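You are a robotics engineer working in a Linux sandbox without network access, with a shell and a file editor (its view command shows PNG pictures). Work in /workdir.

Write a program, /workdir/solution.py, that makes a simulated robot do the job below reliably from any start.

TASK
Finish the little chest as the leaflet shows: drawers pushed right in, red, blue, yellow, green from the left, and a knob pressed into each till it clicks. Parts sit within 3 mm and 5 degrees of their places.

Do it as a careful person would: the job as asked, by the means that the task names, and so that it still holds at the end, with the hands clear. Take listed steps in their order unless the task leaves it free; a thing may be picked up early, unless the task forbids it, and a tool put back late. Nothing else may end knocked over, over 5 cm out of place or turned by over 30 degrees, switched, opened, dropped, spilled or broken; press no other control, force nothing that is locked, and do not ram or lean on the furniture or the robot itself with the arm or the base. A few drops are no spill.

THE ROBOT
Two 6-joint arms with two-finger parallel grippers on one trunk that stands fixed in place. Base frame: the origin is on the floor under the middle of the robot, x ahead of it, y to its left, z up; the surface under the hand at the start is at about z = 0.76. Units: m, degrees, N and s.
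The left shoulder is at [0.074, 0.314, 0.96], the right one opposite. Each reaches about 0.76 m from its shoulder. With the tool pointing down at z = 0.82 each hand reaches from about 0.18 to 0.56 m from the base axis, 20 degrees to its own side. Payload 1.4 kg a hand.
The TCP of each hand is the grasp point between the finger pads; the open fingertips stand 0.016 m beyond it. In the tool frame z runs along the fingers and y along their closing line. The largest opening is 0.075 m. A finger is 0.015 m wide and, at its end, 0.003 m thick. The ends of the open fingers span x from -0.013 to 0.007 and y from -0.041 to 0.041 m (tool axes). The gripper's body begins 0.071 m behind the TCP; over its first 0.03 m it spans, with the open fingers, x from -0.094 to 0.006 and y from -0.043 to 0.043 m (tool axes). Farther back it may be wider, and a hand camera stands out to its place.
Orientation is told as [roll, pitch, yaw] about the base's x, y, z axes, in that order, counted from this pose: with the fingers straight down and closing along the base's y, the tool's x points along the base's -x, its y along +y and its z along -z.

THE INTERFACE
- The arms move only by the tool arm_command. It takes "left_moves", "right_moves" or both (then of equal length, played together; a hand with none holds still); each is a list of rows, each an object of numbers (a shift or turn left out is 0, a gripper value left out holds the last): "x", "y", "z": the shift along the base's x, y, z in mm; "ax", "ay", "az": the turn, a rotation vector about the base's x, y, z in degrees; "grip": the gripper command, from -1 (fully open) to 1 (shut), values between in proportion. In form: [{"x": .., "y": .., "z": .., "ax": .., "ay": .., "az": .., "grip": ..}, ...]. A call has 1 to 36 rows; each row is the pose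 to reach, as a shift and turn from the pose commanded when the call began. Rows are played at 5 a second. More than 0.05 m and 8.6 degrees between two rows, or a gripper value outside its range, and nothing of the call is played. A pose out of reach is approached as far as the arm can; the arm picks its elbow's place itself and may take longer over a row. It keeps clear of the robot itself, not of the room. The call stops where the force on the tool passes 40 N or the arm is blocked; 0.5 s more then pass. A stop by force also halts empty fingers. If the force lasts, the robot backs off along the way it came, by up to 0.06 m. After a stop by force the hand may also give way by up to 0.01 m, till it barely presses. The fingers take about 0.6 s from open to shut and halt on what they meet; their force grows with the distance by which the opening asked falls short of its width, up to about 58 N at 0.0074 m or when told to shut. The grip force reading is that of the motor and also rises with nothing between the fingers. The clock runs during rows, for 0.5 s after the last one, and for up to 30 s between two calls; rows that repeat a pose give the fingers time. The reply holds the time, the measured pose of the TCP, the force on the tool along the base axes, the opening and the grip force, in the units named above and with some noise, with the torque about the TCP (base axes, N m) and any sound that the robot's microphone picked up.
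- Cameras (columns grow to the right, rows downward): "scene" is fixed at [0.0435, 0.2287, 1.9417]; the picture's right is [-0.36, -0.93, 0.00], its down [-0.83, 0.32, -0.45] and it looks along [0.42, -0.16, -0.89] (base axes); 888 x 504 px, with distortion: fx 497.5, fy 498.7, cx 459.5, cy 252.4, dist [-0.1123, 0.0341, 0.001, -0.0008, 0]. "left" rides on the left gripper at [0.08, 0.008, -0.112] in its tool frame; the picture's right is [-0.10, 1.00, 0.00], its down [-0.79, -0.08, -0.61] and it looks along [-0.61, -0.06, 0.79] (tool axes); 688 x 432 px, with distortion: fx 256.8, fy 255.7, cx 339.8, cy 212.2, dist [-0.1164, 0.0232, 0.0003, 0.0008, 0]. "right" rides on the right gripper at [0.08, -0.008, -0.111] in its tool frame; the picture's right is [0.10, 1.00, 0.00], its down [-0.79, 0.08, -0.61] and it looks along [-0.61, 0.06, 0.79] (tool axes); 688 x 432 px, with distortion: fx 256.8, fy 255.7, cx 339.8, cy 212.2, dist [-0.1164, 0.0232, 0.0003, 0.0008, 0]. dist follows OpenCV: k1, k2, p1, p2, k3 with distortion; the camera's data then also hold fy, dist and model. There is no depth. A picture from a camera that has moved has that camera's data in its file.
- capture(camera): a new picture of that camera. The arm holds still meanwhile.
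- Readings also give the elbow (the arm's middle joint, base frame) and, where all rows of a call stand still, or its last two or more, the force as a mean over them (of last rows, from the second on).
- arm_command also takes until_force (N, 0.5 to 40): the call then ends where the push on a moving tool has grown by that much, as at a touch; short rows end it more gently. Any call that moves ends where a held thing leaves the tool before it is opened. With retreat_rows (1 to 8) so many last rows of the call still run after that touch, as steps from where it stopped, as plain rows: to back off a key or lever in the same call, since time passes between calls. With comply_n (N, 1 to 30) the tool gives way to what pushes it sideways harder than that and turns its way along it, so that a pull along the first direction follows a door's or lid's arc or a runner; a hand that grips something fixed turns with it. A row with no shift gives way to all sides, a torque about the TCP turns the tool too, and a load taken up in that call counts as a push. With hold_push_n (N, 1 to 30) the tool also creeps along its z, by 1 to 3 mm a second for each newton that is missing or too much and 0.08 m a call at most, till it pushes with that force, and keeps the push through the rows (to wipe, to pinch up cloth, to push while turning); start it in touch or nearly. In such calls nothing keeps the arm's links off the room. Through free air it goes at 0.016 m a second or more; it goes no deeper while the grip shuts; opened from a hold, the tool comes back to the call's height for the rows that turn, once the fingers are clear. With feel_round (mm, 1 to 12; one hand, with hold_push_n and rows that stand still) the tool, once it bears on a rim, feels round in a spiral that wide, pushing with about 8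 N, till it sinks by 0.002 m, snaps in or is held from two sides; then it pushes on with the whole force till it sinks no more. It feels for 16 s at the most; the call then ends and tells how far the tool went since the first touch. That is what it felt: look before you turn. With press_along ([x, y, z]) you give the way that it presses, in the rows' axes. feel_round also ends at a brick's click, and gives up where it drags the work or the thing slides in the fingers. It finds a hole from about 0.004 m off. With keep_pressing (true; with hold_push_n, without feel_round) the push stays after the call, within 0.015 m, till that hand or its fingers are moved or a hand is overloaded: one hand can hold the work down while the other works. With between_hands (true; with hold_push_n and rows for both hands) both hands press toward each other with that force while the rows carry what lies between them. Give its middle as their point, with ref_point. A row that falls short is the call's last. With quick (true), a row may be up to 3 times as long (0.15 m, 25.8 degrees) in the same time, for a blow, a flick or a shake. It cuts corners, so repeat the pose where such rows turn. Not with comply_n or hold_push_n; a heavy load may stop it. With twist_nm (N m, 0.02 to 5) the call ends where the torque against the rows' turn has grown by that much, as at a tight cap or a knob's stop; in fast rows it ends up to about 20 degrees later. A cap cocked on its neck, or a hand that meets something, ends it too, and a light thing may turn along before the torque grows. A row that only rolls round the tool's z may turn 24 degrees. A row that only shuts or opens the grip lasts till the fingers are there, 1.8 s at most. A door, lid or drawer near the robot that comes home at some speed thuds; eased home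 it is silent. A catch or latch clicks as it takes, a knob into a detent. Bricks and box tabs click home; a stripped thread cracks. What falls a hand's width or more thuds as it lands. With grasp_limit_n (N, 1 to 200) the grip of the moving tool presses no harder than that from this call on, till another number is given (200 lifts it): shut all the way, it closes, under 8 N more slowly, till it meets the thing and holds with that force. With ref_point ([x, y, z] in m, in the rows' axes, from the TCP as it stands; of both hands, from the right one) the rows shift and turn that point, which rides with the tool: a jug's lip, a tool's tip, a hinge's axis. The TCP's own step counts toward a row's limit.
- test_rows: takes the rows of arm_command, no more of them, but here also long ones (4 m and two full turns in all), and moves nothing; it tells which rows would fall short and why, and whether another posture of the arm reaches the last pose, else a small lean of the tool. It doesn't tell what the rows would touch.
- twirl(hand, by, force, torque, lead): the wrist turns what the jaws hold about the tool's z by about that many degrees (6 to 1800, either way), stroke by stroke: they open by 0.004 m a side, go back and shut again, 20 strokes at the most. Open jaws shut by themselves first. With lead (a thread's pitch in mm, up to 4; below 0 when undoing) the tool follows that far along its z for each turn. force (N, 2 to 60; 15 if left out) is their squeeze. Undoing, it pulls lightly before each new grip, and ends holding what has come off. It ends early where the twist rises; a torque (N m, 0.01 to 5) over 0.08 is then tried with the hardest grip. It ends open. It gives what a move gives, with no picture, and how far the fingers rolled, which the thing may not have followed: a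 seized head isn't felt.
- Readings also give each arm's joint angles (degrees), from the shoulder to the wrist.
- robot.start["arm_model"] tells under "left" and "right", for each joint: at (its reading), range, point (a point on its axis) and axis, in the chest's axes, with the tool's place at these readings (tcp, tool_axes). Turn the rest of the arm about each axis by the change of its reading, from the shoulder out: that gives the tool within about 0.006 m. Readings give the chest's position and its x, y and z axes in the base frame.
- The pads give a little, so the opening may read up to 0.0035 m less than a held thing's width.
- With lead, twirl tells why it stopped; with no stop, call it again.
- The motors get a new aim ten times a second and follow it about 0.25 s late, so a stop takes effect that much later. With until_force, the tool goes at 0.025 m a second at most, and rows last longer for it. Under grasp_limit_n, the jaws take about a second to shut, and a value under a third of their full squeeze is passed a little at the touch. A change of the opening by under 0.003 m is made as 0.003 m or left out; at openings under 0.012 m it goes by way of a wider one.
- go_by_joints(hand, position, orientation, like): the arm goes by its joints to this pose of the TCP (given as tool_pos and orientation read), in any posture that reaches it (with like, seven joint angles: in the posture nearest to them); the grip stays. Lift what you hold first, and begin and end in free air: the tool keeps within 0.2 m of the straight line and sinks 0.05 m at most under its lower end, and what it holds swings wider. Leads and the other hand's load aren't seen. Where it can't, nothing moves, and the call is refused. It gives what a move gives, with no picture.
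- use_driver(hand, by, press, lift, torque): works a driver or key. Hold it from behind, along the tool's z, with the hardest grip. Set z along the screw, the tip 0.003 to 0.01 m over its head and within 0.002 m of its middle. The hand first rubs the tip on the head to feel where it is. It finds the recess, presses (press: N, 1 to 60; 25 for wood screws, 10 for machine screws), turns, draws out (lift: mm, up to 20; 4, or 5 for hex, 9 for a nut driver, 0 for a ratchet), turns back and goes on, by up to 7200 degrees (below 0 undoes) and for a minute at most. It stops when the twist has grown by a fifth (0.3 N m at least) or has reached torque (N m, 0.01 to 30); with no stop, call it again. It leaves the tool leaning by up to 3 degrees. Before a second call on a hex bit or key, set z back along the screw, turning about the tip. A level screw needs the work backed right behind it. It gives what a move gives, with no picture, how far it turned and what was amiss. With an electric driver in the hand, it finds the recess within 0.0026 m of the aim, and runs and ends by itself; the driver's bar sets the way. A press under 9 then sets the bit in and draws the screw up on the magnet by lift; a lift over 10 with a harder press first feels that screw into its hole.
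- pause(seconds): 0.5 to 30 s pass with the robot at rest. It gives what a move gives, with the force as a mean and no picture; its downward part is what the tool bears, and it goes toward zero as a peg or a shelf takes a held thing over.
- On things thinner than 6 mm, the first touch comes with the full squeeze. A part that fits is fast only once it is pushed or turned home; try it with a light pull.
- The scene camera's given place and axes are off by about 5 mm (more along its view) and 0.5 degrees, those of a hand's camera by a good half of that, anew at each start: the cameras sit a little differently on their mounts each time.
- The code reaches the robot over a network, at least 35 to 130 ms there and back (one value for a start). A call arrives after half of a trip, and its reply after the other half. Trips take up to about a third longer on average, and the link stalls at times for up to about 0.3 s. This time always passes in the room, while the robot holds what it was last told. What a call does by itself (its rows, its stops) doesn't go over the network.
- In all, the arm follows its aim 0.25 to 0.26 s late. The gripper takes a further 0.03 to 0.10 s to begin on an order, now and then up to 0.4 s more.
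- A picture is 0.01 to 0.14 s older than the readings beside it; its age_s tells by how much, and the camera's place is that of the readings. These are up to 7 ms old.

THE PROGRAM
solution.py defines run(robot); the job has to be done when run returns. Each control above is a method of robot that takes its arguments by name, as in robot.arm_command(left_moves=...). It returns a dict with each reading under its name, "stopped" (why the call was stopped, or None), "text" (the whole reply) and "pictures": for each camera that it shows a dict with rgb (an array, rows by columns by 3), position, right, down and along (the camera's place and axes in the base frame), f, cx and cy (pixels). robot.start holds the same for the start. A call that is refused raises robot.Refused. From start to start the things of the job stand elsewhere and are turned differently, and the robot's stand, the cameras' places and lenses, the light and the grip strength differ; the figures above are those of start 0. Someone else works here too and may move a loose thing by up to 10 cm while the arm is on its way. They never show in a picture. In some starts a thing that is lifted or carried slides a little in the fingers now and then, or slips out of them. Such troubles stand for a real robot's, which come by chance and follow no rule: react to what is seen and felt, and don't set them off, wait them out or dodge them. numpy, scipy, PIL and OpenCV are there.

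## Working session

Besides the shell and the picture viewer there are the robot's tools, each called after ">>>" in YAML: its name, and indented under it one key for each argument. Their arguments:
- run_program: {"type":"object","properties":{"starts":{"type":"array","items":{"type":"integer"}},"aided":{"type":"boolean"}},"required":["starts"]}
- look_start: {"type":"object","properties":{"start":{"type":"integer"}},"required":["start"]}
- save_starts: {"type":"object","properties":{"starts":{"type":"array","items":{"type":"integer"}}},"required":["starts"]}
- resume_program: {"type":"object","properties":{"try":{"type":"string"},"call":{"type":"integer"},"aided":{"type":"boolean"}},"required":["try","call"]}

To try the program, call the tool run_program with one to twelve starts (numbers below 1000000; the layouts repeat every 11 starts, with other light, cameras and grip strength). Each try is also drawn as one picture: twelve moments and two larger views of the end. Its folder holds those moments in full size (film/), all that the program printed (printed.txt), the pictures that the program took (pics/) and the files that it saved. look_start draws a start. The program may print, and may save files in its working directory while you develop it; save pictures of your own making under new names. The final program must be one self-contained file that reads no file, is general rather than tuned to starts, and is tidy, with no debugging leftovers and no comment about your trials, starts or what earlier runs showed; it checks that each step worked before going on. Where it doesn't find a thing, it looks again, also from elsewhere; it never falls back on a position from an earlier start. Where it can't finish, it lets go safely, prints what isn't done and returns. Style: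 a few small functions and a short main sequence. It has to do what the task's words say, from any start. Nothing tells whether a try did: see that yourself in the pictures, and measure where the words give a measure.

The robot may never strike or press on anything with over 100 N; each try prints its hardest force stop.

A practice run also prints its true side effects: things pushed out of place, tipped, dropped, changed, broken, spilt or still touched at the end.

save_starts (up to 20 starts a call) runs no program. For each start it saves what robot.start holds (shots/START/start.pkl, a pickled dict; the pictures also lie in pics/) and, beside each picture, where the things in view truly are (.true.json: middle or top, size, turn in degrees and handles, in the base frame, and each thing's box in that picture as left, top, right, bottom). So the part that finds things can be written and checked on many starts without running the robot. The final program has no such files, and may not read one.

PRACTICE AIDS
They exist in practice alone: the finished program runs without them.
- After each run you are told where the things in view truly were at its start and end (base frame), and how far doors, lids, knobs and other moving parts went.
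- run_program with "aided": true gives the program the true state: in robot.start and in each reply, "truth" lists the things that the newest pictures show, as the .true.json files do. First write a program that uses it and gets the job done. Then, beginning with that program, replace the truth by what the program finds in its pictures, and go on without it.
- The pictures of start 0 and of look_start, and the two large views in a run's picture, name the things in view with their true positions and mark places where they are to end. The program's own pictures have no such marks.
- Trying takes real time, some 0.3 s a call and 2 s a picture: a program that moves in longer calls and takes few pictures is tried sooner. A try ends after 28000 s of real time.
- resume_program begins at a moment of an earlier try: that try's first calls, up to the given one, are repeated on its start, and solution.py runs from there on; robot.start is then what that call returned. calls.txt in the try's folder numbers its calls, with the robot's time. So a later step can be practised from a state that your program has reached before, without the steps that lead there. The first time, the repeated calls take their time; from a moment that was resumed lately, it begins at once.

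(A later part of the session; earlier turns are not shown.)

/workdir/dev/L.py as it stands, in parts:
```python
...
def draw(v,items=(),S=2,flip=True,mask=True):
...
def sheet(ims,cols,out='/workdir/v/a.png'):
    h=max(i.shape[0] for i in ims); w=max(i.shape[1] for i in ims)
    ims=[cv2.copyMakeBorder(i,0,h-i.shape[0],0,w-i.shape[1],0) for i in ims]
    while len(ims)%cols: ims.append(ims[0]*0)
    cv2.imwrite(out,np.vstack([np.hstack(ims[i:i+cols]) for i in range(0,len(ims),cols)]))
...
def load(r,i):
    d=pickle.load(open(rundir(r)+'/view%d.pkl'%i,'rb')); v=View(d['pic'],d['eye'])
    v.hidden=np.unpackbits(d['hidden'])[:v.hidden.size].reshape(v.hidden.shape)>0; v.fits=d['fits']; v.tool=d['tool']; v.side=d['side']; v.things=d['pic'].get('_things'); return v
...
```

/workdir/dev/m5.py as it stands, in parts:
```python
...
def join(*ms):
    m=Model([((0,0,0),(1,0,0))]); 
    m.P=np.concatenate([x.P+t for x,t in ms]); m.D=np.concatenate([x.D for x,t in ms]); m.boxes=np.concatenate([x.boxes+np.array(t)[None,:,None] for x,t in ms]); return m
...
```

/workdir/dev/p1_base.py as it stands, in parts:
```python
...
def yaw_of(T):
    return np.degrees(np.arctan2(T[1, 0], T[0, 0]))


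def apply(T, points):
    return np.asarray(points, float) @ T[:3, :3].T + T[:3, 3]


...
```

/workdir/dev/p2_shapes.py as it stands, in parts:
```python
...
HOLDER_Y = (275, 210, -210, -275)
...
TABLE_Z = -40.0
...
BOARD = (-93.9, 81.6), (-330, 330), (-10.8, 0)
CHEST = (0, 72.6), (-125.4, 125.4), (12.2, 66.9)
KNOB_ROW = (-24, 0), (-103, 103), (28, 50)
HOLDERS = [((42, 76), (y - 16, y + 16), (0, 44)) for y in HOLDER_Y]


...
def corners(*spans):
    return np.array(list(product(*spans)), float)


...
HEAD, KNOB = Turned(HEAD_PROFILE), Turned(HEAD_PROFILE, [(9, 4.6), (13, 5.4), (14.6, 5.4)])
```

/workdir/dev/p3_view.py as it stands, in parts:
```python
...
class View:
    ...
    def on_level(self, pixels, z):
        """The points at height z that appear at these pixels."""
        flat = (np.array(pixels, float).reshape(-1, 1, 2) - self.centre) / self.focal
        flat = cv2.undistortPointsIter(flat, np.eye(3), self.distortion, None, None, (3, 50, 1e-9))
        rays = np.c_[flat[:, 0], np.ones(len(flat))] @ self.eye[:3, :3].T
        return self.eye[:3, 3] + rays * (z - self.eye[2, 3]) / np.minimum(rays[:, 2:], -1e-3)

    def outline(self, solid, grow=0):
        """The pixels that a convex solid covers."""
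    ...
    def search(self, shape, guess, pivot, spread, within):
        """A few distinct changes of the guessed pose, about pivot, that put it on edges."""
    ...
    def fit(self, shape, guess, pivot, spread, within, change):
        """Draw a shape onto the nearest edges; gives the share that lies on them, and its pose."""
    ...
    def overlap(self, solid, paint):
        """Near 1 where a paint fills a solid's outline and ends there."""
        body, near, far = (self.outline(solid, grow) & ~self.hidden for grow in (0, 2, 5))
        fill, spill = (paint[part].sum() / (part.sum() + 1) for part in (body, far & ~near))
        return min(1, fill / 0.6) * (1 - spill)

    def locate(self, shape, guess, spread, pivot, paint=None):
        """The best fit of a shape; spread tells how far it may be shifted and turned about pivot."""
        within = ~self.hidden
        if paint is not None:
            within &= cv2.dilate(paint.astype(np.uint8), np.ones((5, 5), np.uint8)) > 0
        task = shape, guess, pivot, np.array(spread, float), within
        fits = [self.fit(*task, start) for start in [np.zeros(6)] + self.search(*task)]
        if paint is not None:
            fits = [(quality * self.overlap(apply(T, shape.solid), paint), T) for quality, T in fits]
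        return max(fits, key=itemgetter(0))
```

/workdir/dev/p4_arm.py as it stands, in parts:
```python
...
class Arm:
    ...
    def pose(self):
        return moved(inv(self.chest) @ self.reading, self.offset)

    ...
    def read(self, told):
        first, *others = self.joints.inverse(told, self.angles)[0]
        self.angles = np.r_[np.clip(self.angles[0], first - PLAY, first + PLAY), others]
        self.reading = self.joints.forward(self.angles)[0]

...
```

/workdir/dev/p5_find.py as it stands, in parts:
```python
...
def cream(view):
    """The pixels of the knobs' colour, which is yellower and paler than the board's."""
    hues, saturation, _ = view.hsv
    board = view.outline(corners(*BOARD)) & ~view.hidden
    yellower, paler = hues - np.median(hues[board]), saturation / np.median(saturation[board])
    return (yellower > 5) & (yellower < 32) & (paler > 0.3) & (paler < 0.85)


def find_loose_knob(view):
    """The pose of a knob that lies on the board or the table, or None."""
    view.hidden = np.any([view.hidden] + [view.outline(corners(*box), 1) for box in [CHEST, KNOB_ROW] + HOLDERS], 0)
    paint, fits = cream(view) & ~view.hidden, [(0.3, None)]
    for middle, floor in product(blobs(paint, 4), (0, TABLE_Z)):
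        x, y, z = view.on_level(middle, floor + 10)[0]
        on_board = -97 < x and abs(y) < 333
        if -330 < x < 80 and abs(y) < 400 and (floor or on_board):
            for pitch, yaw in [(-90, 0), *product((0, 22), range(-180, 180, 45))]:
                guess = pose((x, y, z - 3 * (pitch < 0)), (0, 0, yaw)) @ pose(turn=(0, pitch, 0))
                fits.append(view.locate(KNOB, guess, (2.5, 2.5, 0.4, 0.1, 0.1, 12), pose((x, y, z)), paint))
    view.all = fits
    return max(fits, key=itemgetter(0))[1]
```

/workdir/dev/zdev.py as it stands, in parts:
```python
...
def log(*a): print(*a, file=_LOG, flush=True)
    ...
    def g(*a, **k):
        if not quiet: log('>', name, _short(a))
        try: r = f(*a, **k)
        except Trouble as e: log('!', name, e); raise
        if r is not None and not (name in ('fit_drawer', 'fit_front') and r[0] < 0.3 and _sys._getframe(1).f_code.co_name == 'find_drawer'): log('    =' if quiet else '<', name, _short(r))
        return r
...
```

View /workdir/v/a.png

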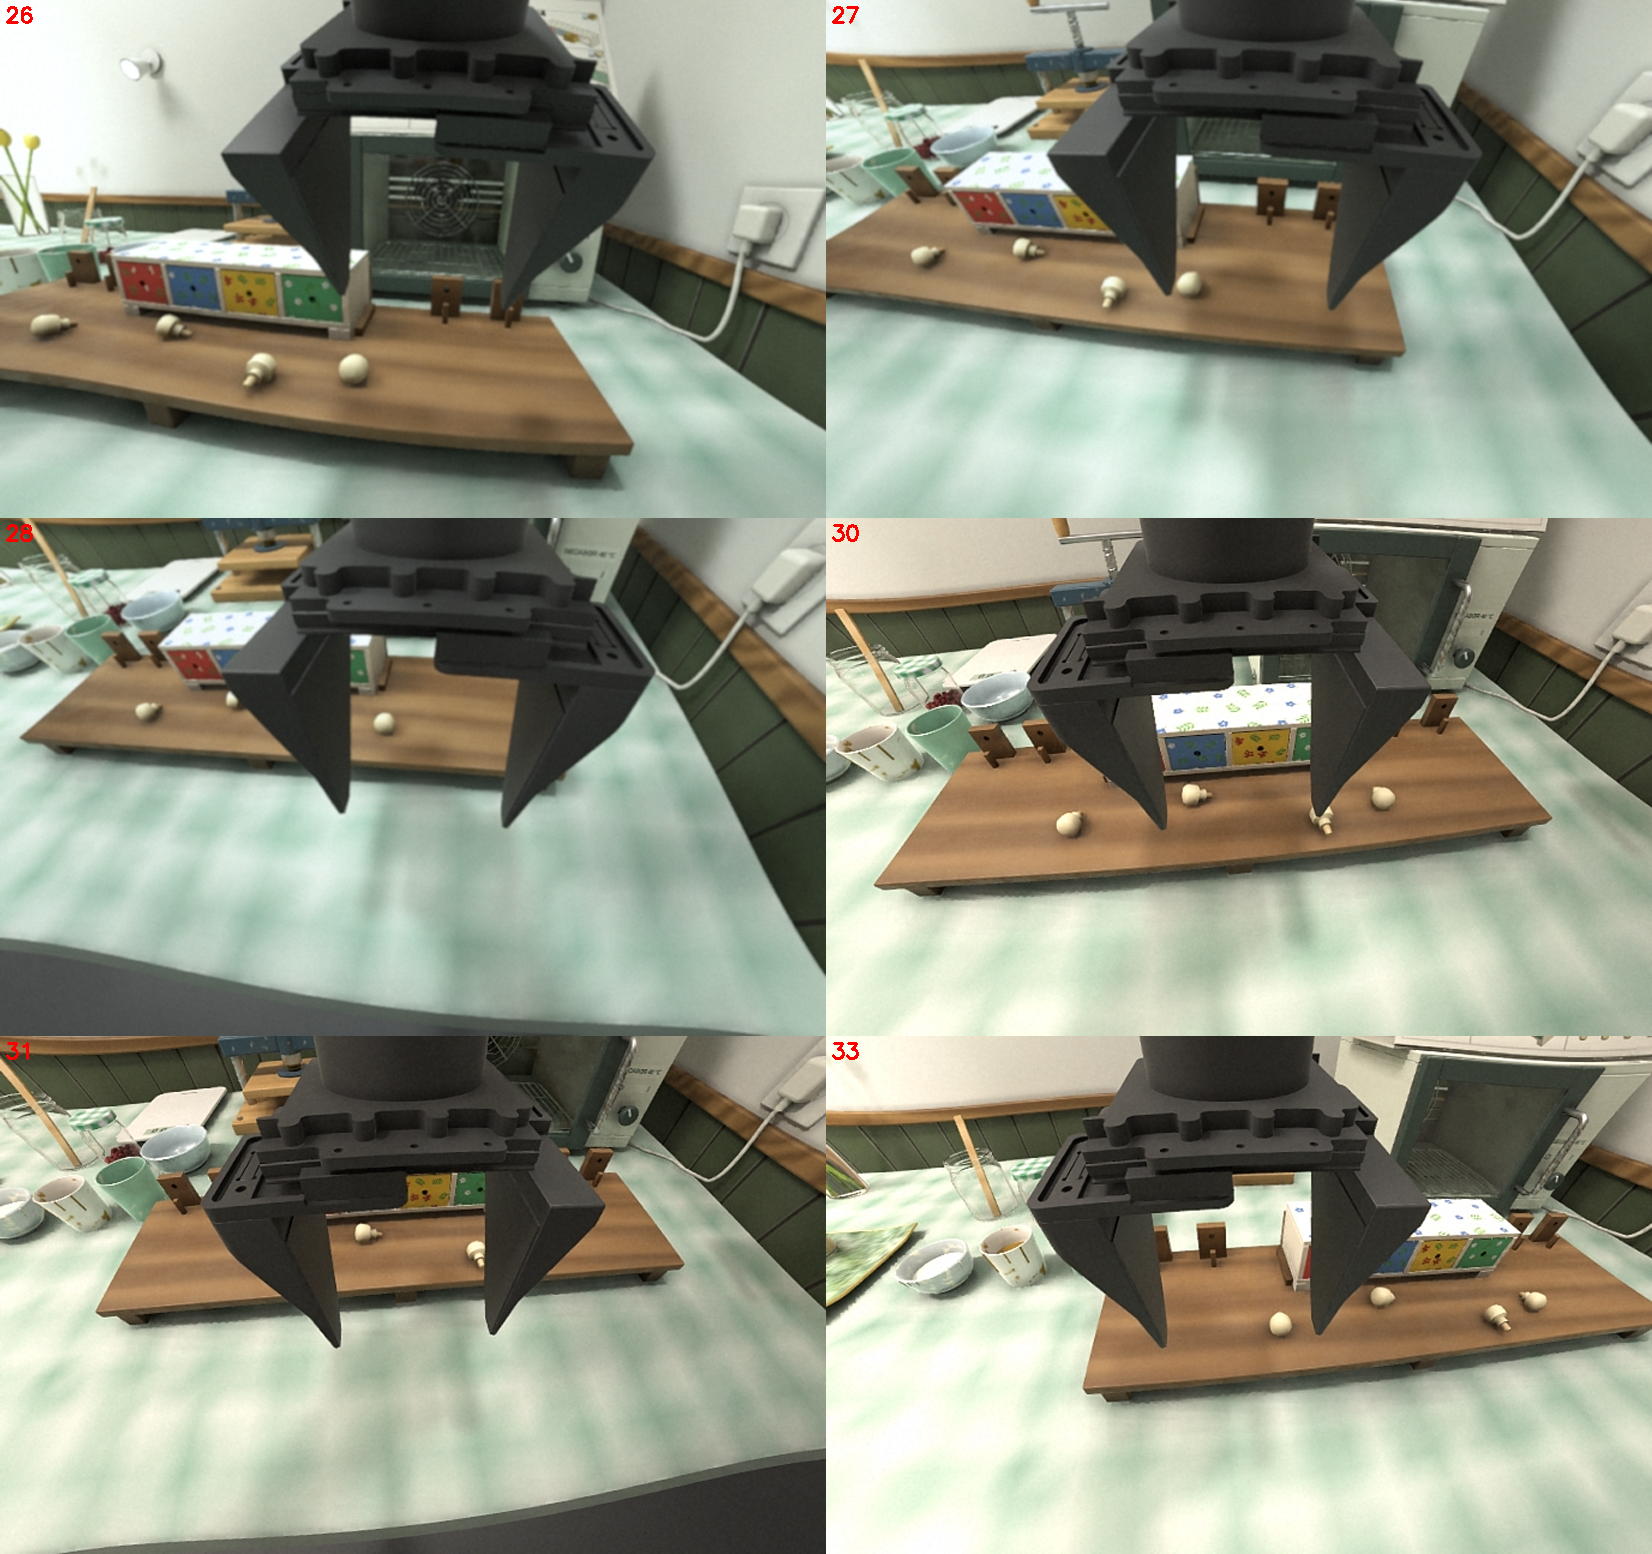

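```bash
cd /workdir/dev; python - <<'EOF'
s=open('p3_view.py').read()
old=s[s.index("    def locate(self"):]
new='''    def locate(self, shape, guess, spread, pivot, paint=None, search=True):
        """The best fit of a shape; spread tells how far it may be shifted and turned about pivot."""
        within = ~self.hidden
        if paint is not None:
            within &= cv2.dilate(paint.astype(np.uint8), np.ones((5, 5), np.uint8)) > 0
        task = shape, guess, pivot, np.array(spread, float), within
        fits = [self.fit(*task, start) for start in [np.zeros(6)] + (self.search(*task) if search else [])]
        if paint is not None:
            fits = [(quality * self.overlap(apply(T, shape.solid), paint), T) for quality, T in fits]
        return max(fits, key=itemgetter(0))
'''
open('p3_view.py','w').write(s.replace(old,new))
s=open('p5_find.py').read()
old=s[s.index("def find_loose_knob"):]
new='''def find_loose_knobs(view):
    """The poses of the knobs that lie on the board or the table."""
    view.hidden = np.any([view.hidden] + [view.outline(corners(*box), 1) for box in FIXTURES], 0)
    paint, knobs = cream(view) & ~view.hidden, []
    radii = cv2.distanceTransform(paint.astype(np.uint8), cv2.DIST_L2, 5)
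    for v, u in np.argwhere((radii > 3) & (radii == cv2.dilate(radii, np.ones((21, 21))))):
        head = view.on_level((u, v), 10)[0]
        if head[0] < BOARD[0][0] or abs(head[1]) > BOARD[1][1]:
            head = view.on_level((u, v), TABLE_Z + 10)[0]
        radius = radii[v, u] * norm(head - view.eye[:3, 3]) / view.focal[0]
        if 5 < radius < 14 and -330 < head[0] < 80 and abs(head[1]) < 400:
            lies = [pose(head, (0, 0, yaw)) @ lie for lie in KNOB_LIES for yaw in range(-180, 180, 30)]
            fits = [view.locate(KNOB, lie, (3, 3, 0.4, 0.1, 0.1, 12), pose(head), paint, False) for lie in lies]
            quality, knob = max(fits, key=itemgetter(0))
            view.all.append((radius, fits))
            if quality > 0.3:
                knobs.append(knob)
    return knobs
'''
open('p5_find.py','w').write(s.replace(old,new))
s=open('p2_shapes.py').read()
s=s.replace("HOLDERS = [((42, 76), (y - 16, y + 16), (0, 44)) for y in HOLDER_Y]\n","FIXTURES = [CHEST, KNOB_ROW] + [((42, 76), (y - 16, y + 16), (0, 44)) for y in HOLDER_Y]\n")
s+="KNOB_LIES = pose(turn=(0, 22, 0)), pose(), pose((0, 0, -3), (0, -90, 0))   # on its peg, side or head\n"
open('p2_shapes.py','w').write(s)
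EOF
cat > a6.py <<'EOF'
exec(open('/workdir/dev/L.py').read())
ims=[]
d=lambda q,T:'%.2f(%4.0f %4.0f %3.0f y%4.0f p%3.0f)'%(q,*T[:3,3],yaw_of(T),-np.degrees(np.arcsin(T[2,0])))
for i in range(26,35):
    v=load('017',i); v.all=[]; t=time.time(); ks=find_loose_knobs(v); t=time.time()-t
    print(i,'%.1fs'%t)
    for r,fits in sorted(v.all,key=lambda g:-g[1][0][1][1,3]):
        print('    r%.1f'%r,' '.join(d(*max(fits[j*12:j*12+12],key=itemgetter(0))) for j in range(3)))
    if i in (27,30):
        im=draw(v,[(KNOB,k) for k in ks],2); ims.append(im[250:650])
sheet(ims,1)
EOF
python a6.py
```

```text
26 34.3s
    r7.2 0.22( -74  183 -30 y -42 p 22) 0.15( -73  187 -30 y 180 p  0) 0.19( -76  186 -33 y -14 p-90)
    r7.1 0.20( -75  182 -30 y -41 p 22) 0.14( -73  186 -30 y-180 p  0) 0.13( -75  185 -33 y  -7 p-90)
    r7.1 0.22( -74  181 -30 y -43 p 22) 0.15( -73  184 -30 y 179 p  0) 0.14( -75  184 -33 y -11 p-90)
    r7.1 0.19( -73  182 -30 y -65 p 22) 0.15( -73  183 -30 y 178 p  0) 0.21( -75  182 -33 y -11 p-90)
    r7.1 0.18( -74  177 -30 y -46 p 22) 0.16( -73  182 -30 y 179 p  0) 0.02( -72  182 -33 y 112 p-90)
    r7.0 0.16( -74  169 -30 y -46 p 22) 0.11( -72  172 -30 y 150 p  0) 0.14( -75  173 -33 y  -4 p-90)
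    r7.0 0.18( -74  168 -30 y -46 p 22) 0.11( -73  173 -30 y-180 p  0) 0.14( -75  173 -33 y   7 p-90)
    r7.0 0.18( -74  167 -30 y -46 p 22) 0.11( -72  172 -30 y 150 p -0) 0.13( -75  172 -33 y  -9 p-90)
    r7.0 0.20( -75  167 -30 y -44 p 22) 0.09( -73  171 -30 y 179 p  0) 0.13( -76  170 -33 y  -8 p-90)
    r13.0 0.38( -44  167  10 y -54 p 22) 0.39( -44  170  10 y -87 p -0) 0.23( -43  168   7 y 162 p-90)
    r6.7 0.16( -73  156 -30 y -56 p 22) 0.10( -74  155 -30 y 151 p  0) 0.07( -75  155 -33 y 120 p-90)
    r6.6 0.17( -75  143 -30 y -36 p 22) 0.09( -73  146 -30 y -90 p -0) 0.07( -76  145 -33 y -16 p-90)
    r6.6 0.17( -75  144 -30 y -37 p 22) 0.08( -73  147 -30 y -90 p -0) 0.07( -76  146 -33 y  -2 p-90)
    r6.6 0.15( -75  141 -30 y -41 p 22) 0.09( -73  145 -30 y -89 p  0) 0.05( -75  145 -33 y  -5 p-90)
    r6.6 0.14( -75  140 -30 y -40 p 22) 0.09( -73  144 -30 y -91 p  0) 0.05( -73  144 -33 y 145 p-90)
    r6.6 0.12( -73  140 -30 y -58 p 22) 0.11( -71  140 -30 y -90 p -0) 0.03( -72  139 -33 y 152 p-90)
    r6.6 0.15( -75  140 -30 y -36 p 22) 0.07( -74  144 -30 y 153 p  0) 0.04( -70  142 -33 y -17 p-90)
    r6.6 0.15( -75  140 -30 y -41 p 22) 0.09( -72  142 -30 y -89 p -0) 0.04( -70  141 -33 y -23 p-90)
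    r6.6 0.15( -76  139 -30 y -34 p 22) 0.09( -72  140 -30 y -92 p  0) 0.05( -71  140 -33 y 156 p-90)
    r6.6 0.18( -73  141 -30 y -56 p 22) 0.08( -73  140 -30 y -89 p -0) 0.06( -75  139 -33 y   8 p-90)
    r6.5 0.18( -73  140 -30 y -56 p 22) 0.11( -72  139 -30 y -87 p -0) 0.08( -76  138 -33 y  54 p-90)
    r6.5 0.17( -73  139 -30 y -57 p 22) 0.11( -72  138 -30 y -90 p -0) 0.08( -76  138 -33 y  60 p-90)
    r6.5 0.13( -73  138 -30 y -58 p 22) 0.09( -74  137 -30 y -28 p -0) 0.05( -73  137 -33 y -90 p-90)
    r6.5 0.13( -73  137 -30 y -58 p 22) 0.08( -72  136 -30 y  87 p  0) 0.04( -72  135 -33 y -65 p-90)
    r6.5 0.14( -73  134 -30 y -59 p 22) 0.10( -72  136 -30 y  88 p -0) 0.04( -72  134 -33 y -77 p-90)
    r6.4 0.15( -73  128 -30 y -58 p 22) 0.13( -77  129 -30 y -64 p  0) 0.07( -75  128 -33 y -24 p-90)
    r6.4 0.16( -73  127 -30 y -58 p 22) 0.12( -77  128 -30 y -66 p  0) 0.08( -76  127 -33 y  -4 p-90)
    r6.2 0.14( -73  111 -30 y -58 p 22) 0.07( -73  111 -30 y -91 p -0) 0.02( -72  111 -33 y -34 p-90)
    r6.2 0.14( -73  110 -30 y -59 p 22) 0.08( -73  111 -30 y -89 p  0) 0.05( -73  110 -33 y 122 p-90)
    r6.1 0.14( -75   99 -30 y -39 p 22) 0.07( -72  102 -30 y  87 p  0) 0.02( -72  102 -33 y -34 p-90)
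    r6.0 0.11( -72   94 -30 y -58 p 22) 0.09( -72   93 -30 y  88 p  0) 0.04( -73   94 -33 y 143 p-90)
    r5.8 0.14( -73   73 -30 y -61 p 22) 0.09( -72   73 -30 y  85 p -0) 0.03( -73   73 -33 y -74 p-90)
    r5.7 0.10( -72   67 -30 y -58 p 22) 0.07( -75   69 -30 y 122 p -0) 0.06( -76   67 -33 y   1 p-90)
    r5.7 0.11( -74   61 -30 y -45 p 22) 0.07( -71   65 -30 y  86 p -0) 0.02( -72   67 -33 y -31 p-90)
    r5.7 0.10( -72   67 -30 y -58 p 22) 0.07( -71   65 -30 y  86 p -0) 0.02( -72   66 -33 y -27 p-90)
    r5.6 0.10( -72   61 -30 y -57 p 22) 0.07( -72   60 -30 y -84 p -0) 0.03( -73   59 -33 y-135 p-90)
    r5.6 0.11( -72   60 -30 y -58 p 22) 0.08( -72   59 -30 y -85 p -0) 0.02( -72   58 -33 y -42 p-90)
    r10.0 0.55( -15   52  10 y-110 p 22) 0.41( -15   54  10 y-124 p -0) 0.50( -18   48   7 y 165 p-90)
    r9.9 0.58( -20   51  10 y -66 p 22) 0.36( -20   50  10 y -93 p  0) 0.49( -19   48   7 y -58 p-90)
    r9.5 0.22( -87    2 -30 y -57 p 22) 0.22( -83    4 -30 y  26 p -0) 0.17( -88    4 -33 y 119 p-90)
    r5.0 0.16( -72  -15 -30 y 141 p 22) 0.15( -73  -16 -30 y 158 p -0) 0.02( -74  -15 -33 y -25 p-90)
    r7.1 0.46( -62  -73  10 y  -3 p 22) 0.42( -66  -72  10 y -29 p  0) 0.24( -65  -74   7 y -45 p-90)
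    r7.1 0.48( -61  -76  10 y 177 p 22) 0.45( -62  -77  10 y 163 p  0) 0.17( -60  -78   7 y 107 p-90)
    r7.0 0.52( -62  -76  10 y  27 p 22) 0.60( -64  -77  10 y  33 p  0) 0.35( -65  -78   7 y -79 p-90)
    r7.0 0.52( -62  -76  10 y  27 p 22) 0.60( -64  -77  10 y  33 p  0) 0.25( -65  -76   7 y -54 p-90)
    r7.1 0.55( -62  -76  10 y  27 p 22) 0.56( -64  -77  10 y  32 p  0) 0.22( -65  -74   7 y -53 p-90)
    r7.1 0.47( -62  -76  10 y 175 p 22) 0.48( -64  -77  10 y  30 p  0) 0.22( -65  -74   7 y -44 p-90)
    r7.1 0.48( -56  -77  10 y  86 p 22) 0.38( -59  -80  10 y 102 p  0) 0.09( -56  -77   7 y -69 p-90)
    r8.1 0.78( -50 -143  10 y  -2 p 22) 0.57( -51 -143  10 y  -1 p  0) 0.44( -47 -142   7 y-103 p-90)
    r8.1 0.78( -51 -144  10 y  48 p 22) 0.57( -51 -143  10 y  -1 p  0) 0.30( -54 -145   7 y 127 p-90)
    r6.3 0.16( -90 -313 -30 y  64 p 22) 0.21( -91 -313 -30 y  60 p -0) 0.13( -92 -313 -33 y 173 p-90)
27 3.7s
    r12.9 0.51( -48  161  10 y  -1 p 22) 0.48( -47  166  10 y -85 p -0) 0.27( -47  163   7 y 133 p-90)
    r6.6 0.70( -20   42  10 y 108 p 22) 0.54( -20   43  10 y-120 p -0) 0.54( -19   45   7 y-109 p-90)
    r6.6 0.71( -20   42  10 y 107 p 22) 0.55( -20   43  10 y-119 p -0) 0.47( -22   44   7 y 154 p-90)
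    r6.0 0.34( -87    2 -30 y -61 p 22) 0.33( -82    1 -30 y-117 p -0) 0.17( -88   -2 -33 y  65 p-90)
    r6.8 0.45( -66  -75  10 y  -2 p 22) 0.46( -69  -76  10 y   1 p -0) 0.25( -69  -77   7 y -96 p-90)
    r6.8 0.46( -66  -75  10 y  -2 p 22) 0.45( -69  -76  10 y   2 p -0) 0.25( -69  -77   7 y -93 p-90)
    r6.9 0.76( -51 -144  10 y   3 p 22) 0.67( -50 -145  10 y 115 p -0) 0.33( -51 -145   7 y-143 p-90)
28 7.1s
    r8.8 0.40( -83  320 -30 y -95 p 22) 0.33( -82  322 -30 y-118 p  0) 0.36( -83  322 -33 y 165 p-90)
    r12.2 0.65( -49  157  10 y  -4 p 22) 0.56( -48  159  10 y -62 p -0) 0.40( -46  161   7 y 155 p-90)
    r12.2 0.65( -49  157  10 y  -2 p 22) 0.58( -48  158  10 y -60 p -0) 0.39( -46  160   7 y 173 p-90)
    r12.2 0.65( -49  157  10 y  -2 p 22) 0.57( -49  158  10 y -59 p -0) 0.40( -46  160   7 y 172 p-90)
    r7.7 0.42( -83    2 -30 y -93 p 22) 0.44( -84    1 -30 y-103 p  0) 0.18( -87    5 -33 y 126 p-90)
    r6.6 0.81( -51 -144  10 y  -2 p 22) 0.60( -50 -144  10 y-168 p -0) 0.42( -52 -146   7 y  91 p-90)
    r6.6 0.81( -51 -144  10 y  -2 p 22) 0.57( -50 -144  10 y-169 p -0) 0.43( -52 -145   7 y 117 p-90)
    r6.6 0.80( -51 -144  10 y  -3 p 22) 0.52( -50 -144  10 y-180 p -0) 0.40( -53 -144   7 y -98 p-90)
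29 30.2s
    r7.7 0.21( -74  308 -30 y -46 p 22) 0.18( -73  308 -30 y-118 p  0) 0.05( -72  311 -33 y   8 p-90)
    r7.5 0.23( -74  304 -30 y -48 p 22) 0.21( -73  304 -30 y-144 p  0) 0.02( -73  301 -33 y-168 p-90)
    r7.5 0.18( -71  302 -30 y -63 p 22) 0.20( -73  303 -30 y-145 p -0) 0.02( -72  300 -33 y -55 p-90)
    r7.3 0.12( -73  290 -30 y -56 p 22) 0.19( -74  289 -30 y 148 p -0) 0.04( -73  287 -33 y 140 p-90)
    r7.3 0.21( -73  265 -30 y -52 p 22) 0.12( -72  266 -30 y-125 p  0) 0.08( -74  265 -33 y  12 p-90)
    r7.8 0.16( -75  250 -30 y-112 p 22) 0.17( -74  249 -30 y 148 p -0) 0.11( -75  249 -33 y -30 p-90)
    r6.4 0.11( -73  219 -30 y -57 p 22) 0.09( -75  217 -30 y 126 p  0) 0.05( -74  219 -33 y -87 p-90)
    r6.4 0.13( -73  218 -30 y -57 p 22) 0.10( -73  218 -30 y 158 p  0) 0.03( -73  218 -33 y 117 p-90)
    r6.4 0.14( -72  221 -30 y -57 p 22) 0.09( -74  220 -30 y 152 p -0) 0.04( -73  220 -33 y 149 p-90)
    r6.4 0.14( -73  217 -30 y -56 p 22) 0.12( -73  217 -30 y 155 p  0) 0.02( -74  217 -33 y  30 p-90)
    r6.4 0.13( -73  217 -30 y -55 p 22) 0.10( -73  217 -30 y 155 p -0) 0.03( -74  217 -33 y -65 p-90)
    r6.3 0.13( -73  217 -30 y -55 p 22) 0.10( -74  216 -30 y 153 p -0) 0.04( -73  214 -33 y -48 p-90)
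    r6.3 0.13( -73  217 -30 y -56 p 22) 0.09( -74  215 -30 y 150 p  0) 0.05( -74  213 -33 y-106 p-90)
    r6.3 0.12( -73  216 -30 y -55 p 22) 0.10( -74  215 -30 y 153 p -0) 0.04( -74  213 -33 y 122 p-90)
    r6.3 0.11( -73  213 -30 y -55 p 22) 0.07( -74  213 -30 y  86 p -0) 0.04( -73  212 -33 y -48 p-90)
    r5.3 0.13( -73  189 -30 y -57 p 22) 0.07( -74  190 -30 y 152 p -0) 0.01( -74  190 -33 y-104 p-90)
    r5.1 0.10( -73  172 -30 y -56 p 22) 0.08( -75  170 -30 y -69 p  0) 0.01( -74  172 -33 y  79 p-90)
    r7.1 0.43( -44  153  10 y  93 p 22) 0.53( -39  155  10 y 160 p  0) 0.14( -42  155   7 y -61 p-90)
    r5.6 0.11( -72  143 -30 y -58 p 22) 0.12( -74  141 -30 y -70 p  0) 0.03( -73  143 -33 y  90 p-90)
    r5.6 0.12( -73  142 -30 y -56 p 22) 0.11( -75  141 -30 y -70 p  0) 0.03( -74  143 -33 y  20 p-90)
    r6.0 0.69( -24   40  10 y -69 p 22) 0.63( -24   40  10 y-114 p -0) 0.28( -24   36   7 y 104 p-90)
    r5.6 0.69( -63  -79  10 y  -6 p 22) 0.61( -63  -79  10 y 175 p  0) 0.43( -66  -78   7 y  77 p-90)
    r5.6 0.69( -63  -79  10 y  -6 p 22) 0.62( -63  -79  10 y-177 p  0) 0.41( -66  -78   7 y  82 p-90)
    r5.6 0.69( -63  -79  10 y -25 p 22) 0.66( -63  -79  10 y-169 p -0) 0.26( -65  -81   7 y  91 p-90)
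    r5.7 0.67( -63  -79  10 y  -0 p 22) 0.52( -63  -85  10 y  86 p -0) 0.18( -65  -83   7 y -79 p-90)
    r7.8 0.80( -51 -146  10 y  -2 p 22) 0.58( -52 -146  10 y   1 p  0) 0.31( -54 -142   7 y  15 p-90)
    r7.8 0.80( -51 -146  10 y  -2 p 22) 0.62( -52 -146  10 y -35 p  0) 0.32( -55 -143   7 y   8 p-90)
    r7.8 0.80( -51 -146  10 y  -2 p 22) 0.61( -52 -146  10 y -34 p  0) 0.34( -55 -143   7 y  -4 p-90)
    r7.9 0.83( -51 -147  10 y  -3 p 22) 0.63( -51 -147  10 y -36 p  0) 0.12( -53 -150   7 y-109 p-90)
    r6.0 0.13( -75 -279 -30 y-155 p 22) 0.10( -72 -282 -30 y-125 p -0) 0.05( -72 -277 -33 y   6 p-90)
    r6.1 0.15( -71 -288 -30 y  60 p 22) 0.15( -75 -287 -30 y-144 p -0) 0.04( -73 -285 -33 y-133 p-90)
    r6.1 0.14( -71 -289 -30 y  60 p 22) 0.15( -74 -288 -30 y-145 p -0) 0.04( -72 -285 -33 y-179 p-90)
    r8.5 0.20( -88 -313 -30 y  77 p 22) 0.17( -90 -309 -30 y  88 p  0) 0.10( -91 -311 -33 y  52 p-90)
    r5.9 0.17( -73 -322 -30 y 175 p 22) 0.22( -73 -322 -30 y-153 p  0) 0.06( -75 -322 -33 y -88 p-90)
30 5.3s
    r8.3 0.34( -88  312 -30 y -61 p 22) 0.31( -90  312 -30 y -64 p  0) 0.29( -88  312 -33 y -22 p-90)
    r8.3 0.34( -89  312 -30 y -61 p 22) 0.35( -89  310 -30 y  65 p -0) 0.29( -88  312 -33 y -27 p-90)
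    r9.0 0.79( -50  153  10 y  -3 p 22) 0.55( -44  155  10 y-151 p -0) 0.25( -45  153   7 y -56 p-90)
    r9.0 0.83( -25   40  10 y -83 p 22) 0.76( -25   40  10 y-107 p -0) 0.51( -23   41   7 y 115 p-90)
    r10.9 0.89( -52 -146  10 y  -5 p 22) 0.71( -52 -146  10 y  -2 p  0) 0.49( -49 -148   7 y-146 p-90)
    r6.9 0.21( -88 -314 -30 y  86 p 22) 0.23( -89 -313 -30 y -64 p  0) 0.24( -88 -312 -33 y  30 p-90)
31 3.5s
    r7.9 0.42( -84  319 -30 y -92 p 22) 0.41( -84  320 -30 y -32 p  0) 0.25( -83  321 -33 y-177 p-90)
    r7.9 0.39( -84  319 -30 y  61 p 22) 0.43( -84  319 -30 y -32 p  0) 0.28( -83  321 -33 y 164 p-90)
    r7.8 0.42( -85  314 -30 y -88 p 22) 0.43( -85  316 -30 y -35 p  0) 0.36( -86  317 -33 y 113 p-90)
    r5.8 0.28( -84 -312 -30 y  88 p 22) 0.24( -92 -310 -30 y  67 p  0) 0.19( -90 -309 -33 y  26 p-90)
32 17.9s
    r6.2 0.29( -91  309 -30 y -28 p 22) 0.30( -91  308 -30 y  58 p  0) 0.15( -92  308 -33 y-125 p-90)
    r9.9 0.86( -49  152  10 y  -7 p 22) 0.61( -49  152  10 y  -5 p  0) 0.55( -46  151   7 y  86 p-90)
    r10.0 0.77( -24   38  10 y  -8 p 22) 0.67( -24   38  10 y -35 p  0) 0.58( -21   36   7 y  82 p-90)
    r5.9 0.11( -77  -25 -30 y 114 p 22) 0.12( -75  -26 -30 y-144 p -0) 0.03( -76  -25 -33 y-129 p-90)
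    r6.0 0.11( -78  -27 -30 y  95 p 22) 0.13( -74  -28 -30 y-153 p -0) 0.05( -77  -28 -33 y  30 p-90)
    r6.2 0.13( -76  -67 -30 y  39 p 22) 0.12( -76  -69 -30 y-123 p  0) 0.07( -78  -71 -33 y   3 p-90)
    r11.8 0.70( -62  -83  10 y -62 p 22) 0.50( -59  -83  10 y 176 p  0) 0.33( -60  -86   7 y  83 p-90)
    r6.8 0.18( -75  -93 -30 y  41 p 22) 0.16( -79  -96 -30 y  68 p  0) 0.08( -73  -94 -33 y-160 p-90)
    r6.5 0.13( -73 -121 -30 y  57 p 22) 0.09( -73 -120 -30 y  28 p -0) 0.07( -76 -119 -33 y-138 p-90)
    r6.5 0.14( -74 -123 -30 y  55 p 22) 0.09( -74 -120 -30 y  88 p  0) 0.07( -75 -119 -33 y-138 p-90)
    r6.5 0.16( -75 -119 -30 y  41 p 22) 0.10( -73 -122 -30 y  31 p  0) 0.04( -74 -122 -33 y  37 p-90)
    r7.0 0.14( -75 -137 -30 y  39 p 22) 0.10( -74 -140 -30 y-148 p  0) 0.03( -75 -140 -33 y  44 p-90)
    r13.9 0.71( -49 -151  10 y -61 p 22) 0.61( -49 -154  10 y  92 p  0) 0.41( -47 -155   7 y  49 p-90)
    r7.0 0.18( -76 -166 -30 y  60 p 22) 0.11( -74 -166 -30 y  88 p -0) 0.07( -76 -167 -33 y-114 p-90)
    r7.0 0.17( -76 -167 -30 y  61 p 22) 0.13( -74 -167 -30 y  82 p -0) 0.03( -75 -166 -33 y  68 p-90)
    r7.1 0.17( -76 -167 -30 y  38 p 22) 0.11( -73 -168 -30 y  84 p -0) 0.02( -74 -168 -33 y-121 p-90)
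    r7.1 0.27( -78 -168 -30 y-152 p 22) 0.11( -74 -168 -30 y  85 p -0) 0.03( -76 -168 -33 y-116 p-90)
    r7.1 0.25( -77 -169 -30 y-152 p 22) 0.19( -78 -169 -30 y-153 p  0) 0.13( -77 -169 -33 y   3 p-90)
    r7.1 0.17( -75 -168 -30 y  39 p 22) 0.10( -73 -168 -30 y  84 p -0) 0.01( -74 -169 -33 y  40 p-90)
    r7.1 0.23( -74 -172 -30 y  53 p 22) 0.15( -77 -171 -30 y-152 p  0) 0.10( -77 -169 -33 y   2 p-90)
33 6.3s
    r6.2 0.25( -87  315 -30 y -93 p 22) 0.23( -88  316 -30 y -87 p -0) 0.12( -89  317 -33 y-174 p-90)
    r6.2 0.27( -84  313 -30 y  64 p 22) 0.28( -83  314 -30 y-134 p -0) 0.15( -87  313 -33 y  97 p-90)
    r10.0 0.90( -50  152  10 y  -8 p 22) 0.65( -49  152  10 y 115 p -0) 0.71( -48  152   7 y 129 p-90)
    r10.3 0.84( -24   39  10 y -84 p 22) 0.78( -24   39  10 y  30 p -0) 0.55( -23   37   7 y 167 p-90)
    r5.2 0.35( -87  -13 -30 y  83 p 22) 0.26( -83  -12 -30 y 112 p -0) 0.23( -89  -13 -33 y-180 p-90)
    r11.0 0.68( -64  -80  10 y -60 p 22) 0.62( -63  -85  10 y  94 p -0) 0.43( -63  -83   7 y  40 p-90)
    r12.9 0.76( -51 -148  10 y -65 p 22) 0.68( -52 -148  10 y   9 p  0) 0.43( -49 -151   7 y  17 p-90)
34 9.7s
    r6.5 0.85( -50  151  10 y  -4 p 22) 0.59( -50  151  10 y  -4 p -0) 0.55( -51  152   7 y-104 p-90)
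    r6.5 0.85( -50  151  10 y  -4 p 22) 0.59( -49  151  10 y 153 p -0) 0.54( -51  151   7 y-153 p-90)
    r6.5 0.85( -50  151  10 y  -4 p 22) 0.60( -50  151  10 y  -0 p  0) 0.55( -51  152   7 y-111 p-90)
    r8.8 0.42( -84   -8 -30 y -85 p 22) 0.42( -82   -6 -30 y-119 p -0) 0.34( -86   -7 -33 y -70 p-90)
    r9.8 0.75( -63  -80  10 y -58 p 22) 0.61( -62  -85  10 y  99 p  0) 0.50( -62  -83   7 y-157 p-90)
    r9.8 0.76( -63  -80  10 y -57 p 22) 0.59( -63  -79  10 y-120 p  0) 0.49( -61  -83   7 y-157 p-90)
    r9.8 0.72( -63  -81  10 y -59 p 22) 0.61( -62  -85  10 y 100 p  0) 0.50( -61  -83   7 y-137 p-90)
    r9.8 0.57( -61  -88  10 y  89 p 22) 0.61( -62  -85  10 y  99 p  0) 0.49( -62  -83   7 y-148 p-90)
    r12.1 0.78( -52 -147  10 y  -7 p 22) 0.78( -52 -147  10 y   7 p  0) 0.50( -49 -151   7 y  33 p-90)
    r7.8 0.33( -84 -319 -30 y  89 p 22) 0.35( -84 -319 -30 y -66 p  0) 0.30( -84 -321 -33 y-179 p-90)
    r7.9 0.30( -83 -326 -30 y  33 p 22) 0.31( -85 -326 -30 y  63 p  0) 0.28( -83 -328 -33 y -95 p-90)
```

```bash
cd /workdir/runs; python - <<'EOF'
import re,glob,numpy as np
H={'see_held_drawer':[],'see_held_knob':[]}
for R in sorted(glob.glob('016*')+glob.glob('015*')):
    L=open(R+'/log.txt').read().split('\n')
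    for a,b in zip(L,L[1:]):
        for k in H:
            if '= '+k in b: H[k].append(float(re.search(r'\((-?[\d.]+)',a).group(1)))
for k,v in H.items(): print(k,len(v),np.percentile(v,[0,2,10,50,90]))
for R in ('016_start8','016_start10','016_start12'):
    L=open(R+'/log.txt').read().split('\n')
    for i,l in enumerate(L):
        if l.startswith('> take_drawer'): print(R,l)
        if l.startswith('! take'): print('   ',l)
EOF
grep -n "take_knob" -A42 016_start8/log.txt | sed -n 1,62p | grep -v miss
```

```text
see_held_drawer 133 [0.7    0.7328 0.782  0.86   0.938 ]
see_held_knob 180 [0.33   0.6016 0.699  0.86   0.95  ]
016_start8 > take_drawer (right, red, [ -73.5 -200.4   21.6 |  0.1   0.0   0.4])
016_start8 > take_drawer (right, blue, [ -72.7 -286.3   21.0 | -0.0   0.1   0.0])
016_start8 > take_drawer (left, yellow, [ -74.7  200.2   22.1 | -0.1   0.2  -0.2])
    ! take_drawer the yellow drawer is not where it was
016_start8 > take_drawer (left, yellow, [ -82.2  172.8   22.3 |  0.0   0.3  -4.1])
016_start8 > take_drawer (left, green, [ -74.5  284.9   22.1 |  0.1   0.3  -0.2])
016_start10 > take_drawer (right, red, [ -73.9 -200.3   21.8 |  0.0   0.0   0.2])
    ! take_drawer the red drawer is not where it was
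016_start10 > take_drawer (right, red, [ -34.5 -215.6   21.2 | -0.1   0.1   2.2])
016_start10 > take_drawer (right, blue, [ -73.6 -285.6   21.6 | -0.0   0.3  -0.0])
016_start10 > take_drawer (left, yellow, [ -74.5  200.3   22.1 | -0.0   0.2  -0.1])
016_start10 > take_drawer (left, green, [ -74.4  285.4   21.8 |  0.1   0.5  -0.0])
016_start12 > take_drawer (right, red, [ -74.1 -200.3   21.9 |  0.0   0.1   0.2])
    ! take_drawer the red drawer is not where it was
016_start12 > take_drawer (right, red, [ -33.9 -167.1   21.6 | -0.0  -0.0  -2.2])
016_start12 > take_drawer (right, blue, [ -73.8 -285.5   21.6 |  0.0   0.3   0.1])
016_start12 > take_drawer (left, yellow, [ -75.1  200.7   22.7 |  0.1   0.0   0.2])
016_start12 > take_drawer (left, green, [ -73.3  286.4   21.3 |  0.1   0.2   0.3])
279:> take_knob (left, 210)
280-  #99 t232 l n19 [  20.7  213.6   38.0 |  0.3 -50.1  -0.0] w36.0 F[-3.4  0.9  1.5]   
282-  #100 view31 l q0.85 [  17.6  208.7   37.8 | -0.1 -48.4   1.1] moved by [-3.1 -4.9 -0.2 -0.3  1.7  0.8]
283-    = fit_knob (0.88, [  51.1  208.6   31.7 | -0.0  -0.0   0.0])
284-  #101 t234 l n4 [  45.6  210.7   41.3 |  0.2 -50.6  -0.4] w36.0 F[-2.3  0.   0.9]   
286-  #102 view32 l q0.85 [  46.0  212.0   40.9 |  0.3 -50.6  -0.1] moved by [ 0.4  1.3 -0.4  0.   0.   0.3]
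287-  #103 t236 l n3 [  41.4  211.2   37.1 |  0.1 -50.3   0.1] w36.0 F[ 1.2  0.2 -0.7]   
289-  #104 view33 l q0.87 [  42.0  211.0   37.4 |  0.2 -50.4  -0.2] moved by [ 0.5 -0.2  0.3  0.1 -0.  -0.2]
290-  #105 t237 l n3 [  40.8  210.8   36.0 |  0.0 -49.9   0.1] w36.0 F[-2.4  1.4  1.1]   
292-  #106 view34 l q0.86 [  41.0  210.9   36.5 |  0.1 -49.9   0.0] moved by [ 0.2  0.1  0.5  0.1 -0.1  0.1]
293-  #107 t239 l n2 [  41.5  210.3   36.4 | -0.1 -49.9   0.1] w18.8 F[-2.2  1.2  0.7]   
294-  #108 view35 l q0.85 [  41.4  210.3   36.8 |  0.0 -49.9   0.0] moved by [-0.1  0.   0.5  0.1  0.   0. ]
295-    = fit_knob (0.75, [  51.2  210.3   33.4 |  0.1   0.0   0.0])
296-    = see_held_knob [  -3.7    0.0    9.8 |  0.1 -130.1   0.0]
297-  #109 t242 l n5 [  16.1  211.8   36.3 |  0.0 -49.8   0.5] w18.8 F[ 4.2  0.  -2.5]   
299:< take_knob [  -3.7    0.0    9.8 |  0.7 -127.1  -0.4]
300-> insert_knob (left, red, [  -3.7    0.0    9.8 |  0.7 -127.1  -0.4])
301-  #110 t245 l n12 [ -54.3   91.1   38.6 | -0.0 -53.0   0.4] w18.8 F[-2.2  1.5  1.6]   
303-  #111 view36 l q0.86 [ -53.4   92.6   40.5 |  0.8 -53.8  -0.4] moved by [ 1.   1.5  1.9  0.5 -0.9 -0.2]
304-    = fit_knob (0.94, [ -43.4   92.8   37.8 |  0.5  -1.0  -0.4])
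305-    = see_held_knob [  -3.7    0.1    9.7 |  0.7 -127.1  -0.4]
307-  #112 t246 l n3 [ -36.2   92.3   43.9 |  0.1 -52.5   0.8] w18.8 F[-1.7  0.9 -0.1]   
309-  #113 view37 l q0.83 [ -36.2   91.6   44.5 |  0.1 -52.4   0.7] moved by [-0.1 -0.7  0.6  0.   0.1 -0. ]
310-    = fit_knob (0.96, [ -26.3   91.8   41.4 |  0.1   0.5   0.2])
311-    = see_held_knob [  -3.6    0.1    9.8 |  0.7 -127.1  -0.4]
313-  #114 t253 l n24 [ -24.0   91.9   43.0 |  1.2 -51.8  -0.3] w18.8 F[-7.3  1.4  2.4]   
315-  #115 view38 l q0.82 [ -24.2   91.5   43.3 |  1.3 -51.7  -0.5] moved by [-0.2 -0.4  0.3  0.1  0.1 -0.1]
316-    = fit_knob (0.93, [ -14.3   91.7   40.1 |  0.8   1.1  -0.1])
317-    = see_held_knob [  -3.6    0.1    9.8 |  0.7 -127.1  -0.4]
318-depth 8.727812140281394 [ 8.1 -0.1  0.3  0.8  1.1 -0.1]
319-> press (left)
320-  #116 t254 l n2 [ -23.5   91.8   43.2 |  1.7 -51.3  -0.8] w18.8 F[-10.    1.9   4.9]   
321-  #117 t255 l n2 [ -22.3   91.9   42.8 |  2.0 -51.1  -1.3] w18.8 F[-12.2   3.2   7.5]   heard: snap
322-  #118 t256 l n2 [ -22.3   92.7   43.5 |  1.7 -51.5  -0.6] w18.8 F[-2.8 -0.1  3.3]   
323-< press True
324-  #119 t258 l n2 [ -18.8   90.5   46.2 |  0.4 -52.7   0.4] w37.6 F[0.  0.2 0.4]   
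325-  #120 t259 l n3 [ -54.3   92.3   43.3 |  0.2 -52.4   0.7] w37.6 F[ 1.8 -1.3 -1.3]   
327-  #121 view39 l q0.86 [ -53.7   92.6   43.5 |  0.3 -52.6   0.6] moved by [ 0.6  0.3  0.1  0.1 -0.2 -0.1]
328-    = fit_knob (1.00, [ -15.3   91.7   39.6 | -0.0  -0.0   0.0])
329-> mount_knob (Bench, blue, 275)
330:> take_knob (left, 275)
331-  #122 t264 l n19 [  17.2  271.6   34.4 | -0.3 -49.9  -0.0] w37.6 F[-2.3  0.9  1.4]   
333-  #123 view40 l q0.80 [  16.0  271.0   33.4 | -1.1 -48.9   1.4] moved by [-1.2 -0.6 -1.  -0.6  1.   0.7]
334-    = fit_knob (0.88, [  50.9  273.2   31.9 | -0.0  -0.0   0.0])
335-  #124 t266 l n5 [  42.4  274.6   38.5 | -0.3 -50.0   0.2] w37.6 F[-3.5 -1.2  0.4]   
337-  #125 view41 l q0.82 [  41.5  272.6   38.6 | -0.3 -50.0   0.0] moved by [-0.9 -2.   0.  -0.   0.  -0.2]
338-  #126 t268 l n3 [  41.6  275.9   37.1 | -0.1 -50.2   0.4] w37.6 F[ 0.4 -0.9  1.8]   
340-  #127 view42 l q0.84 [  42.2  275.5   37.6 |  0.1 -50.2   0.3] moved by [ 0.6 -0.4  0.4  0.1 -0.  -0. ]
```

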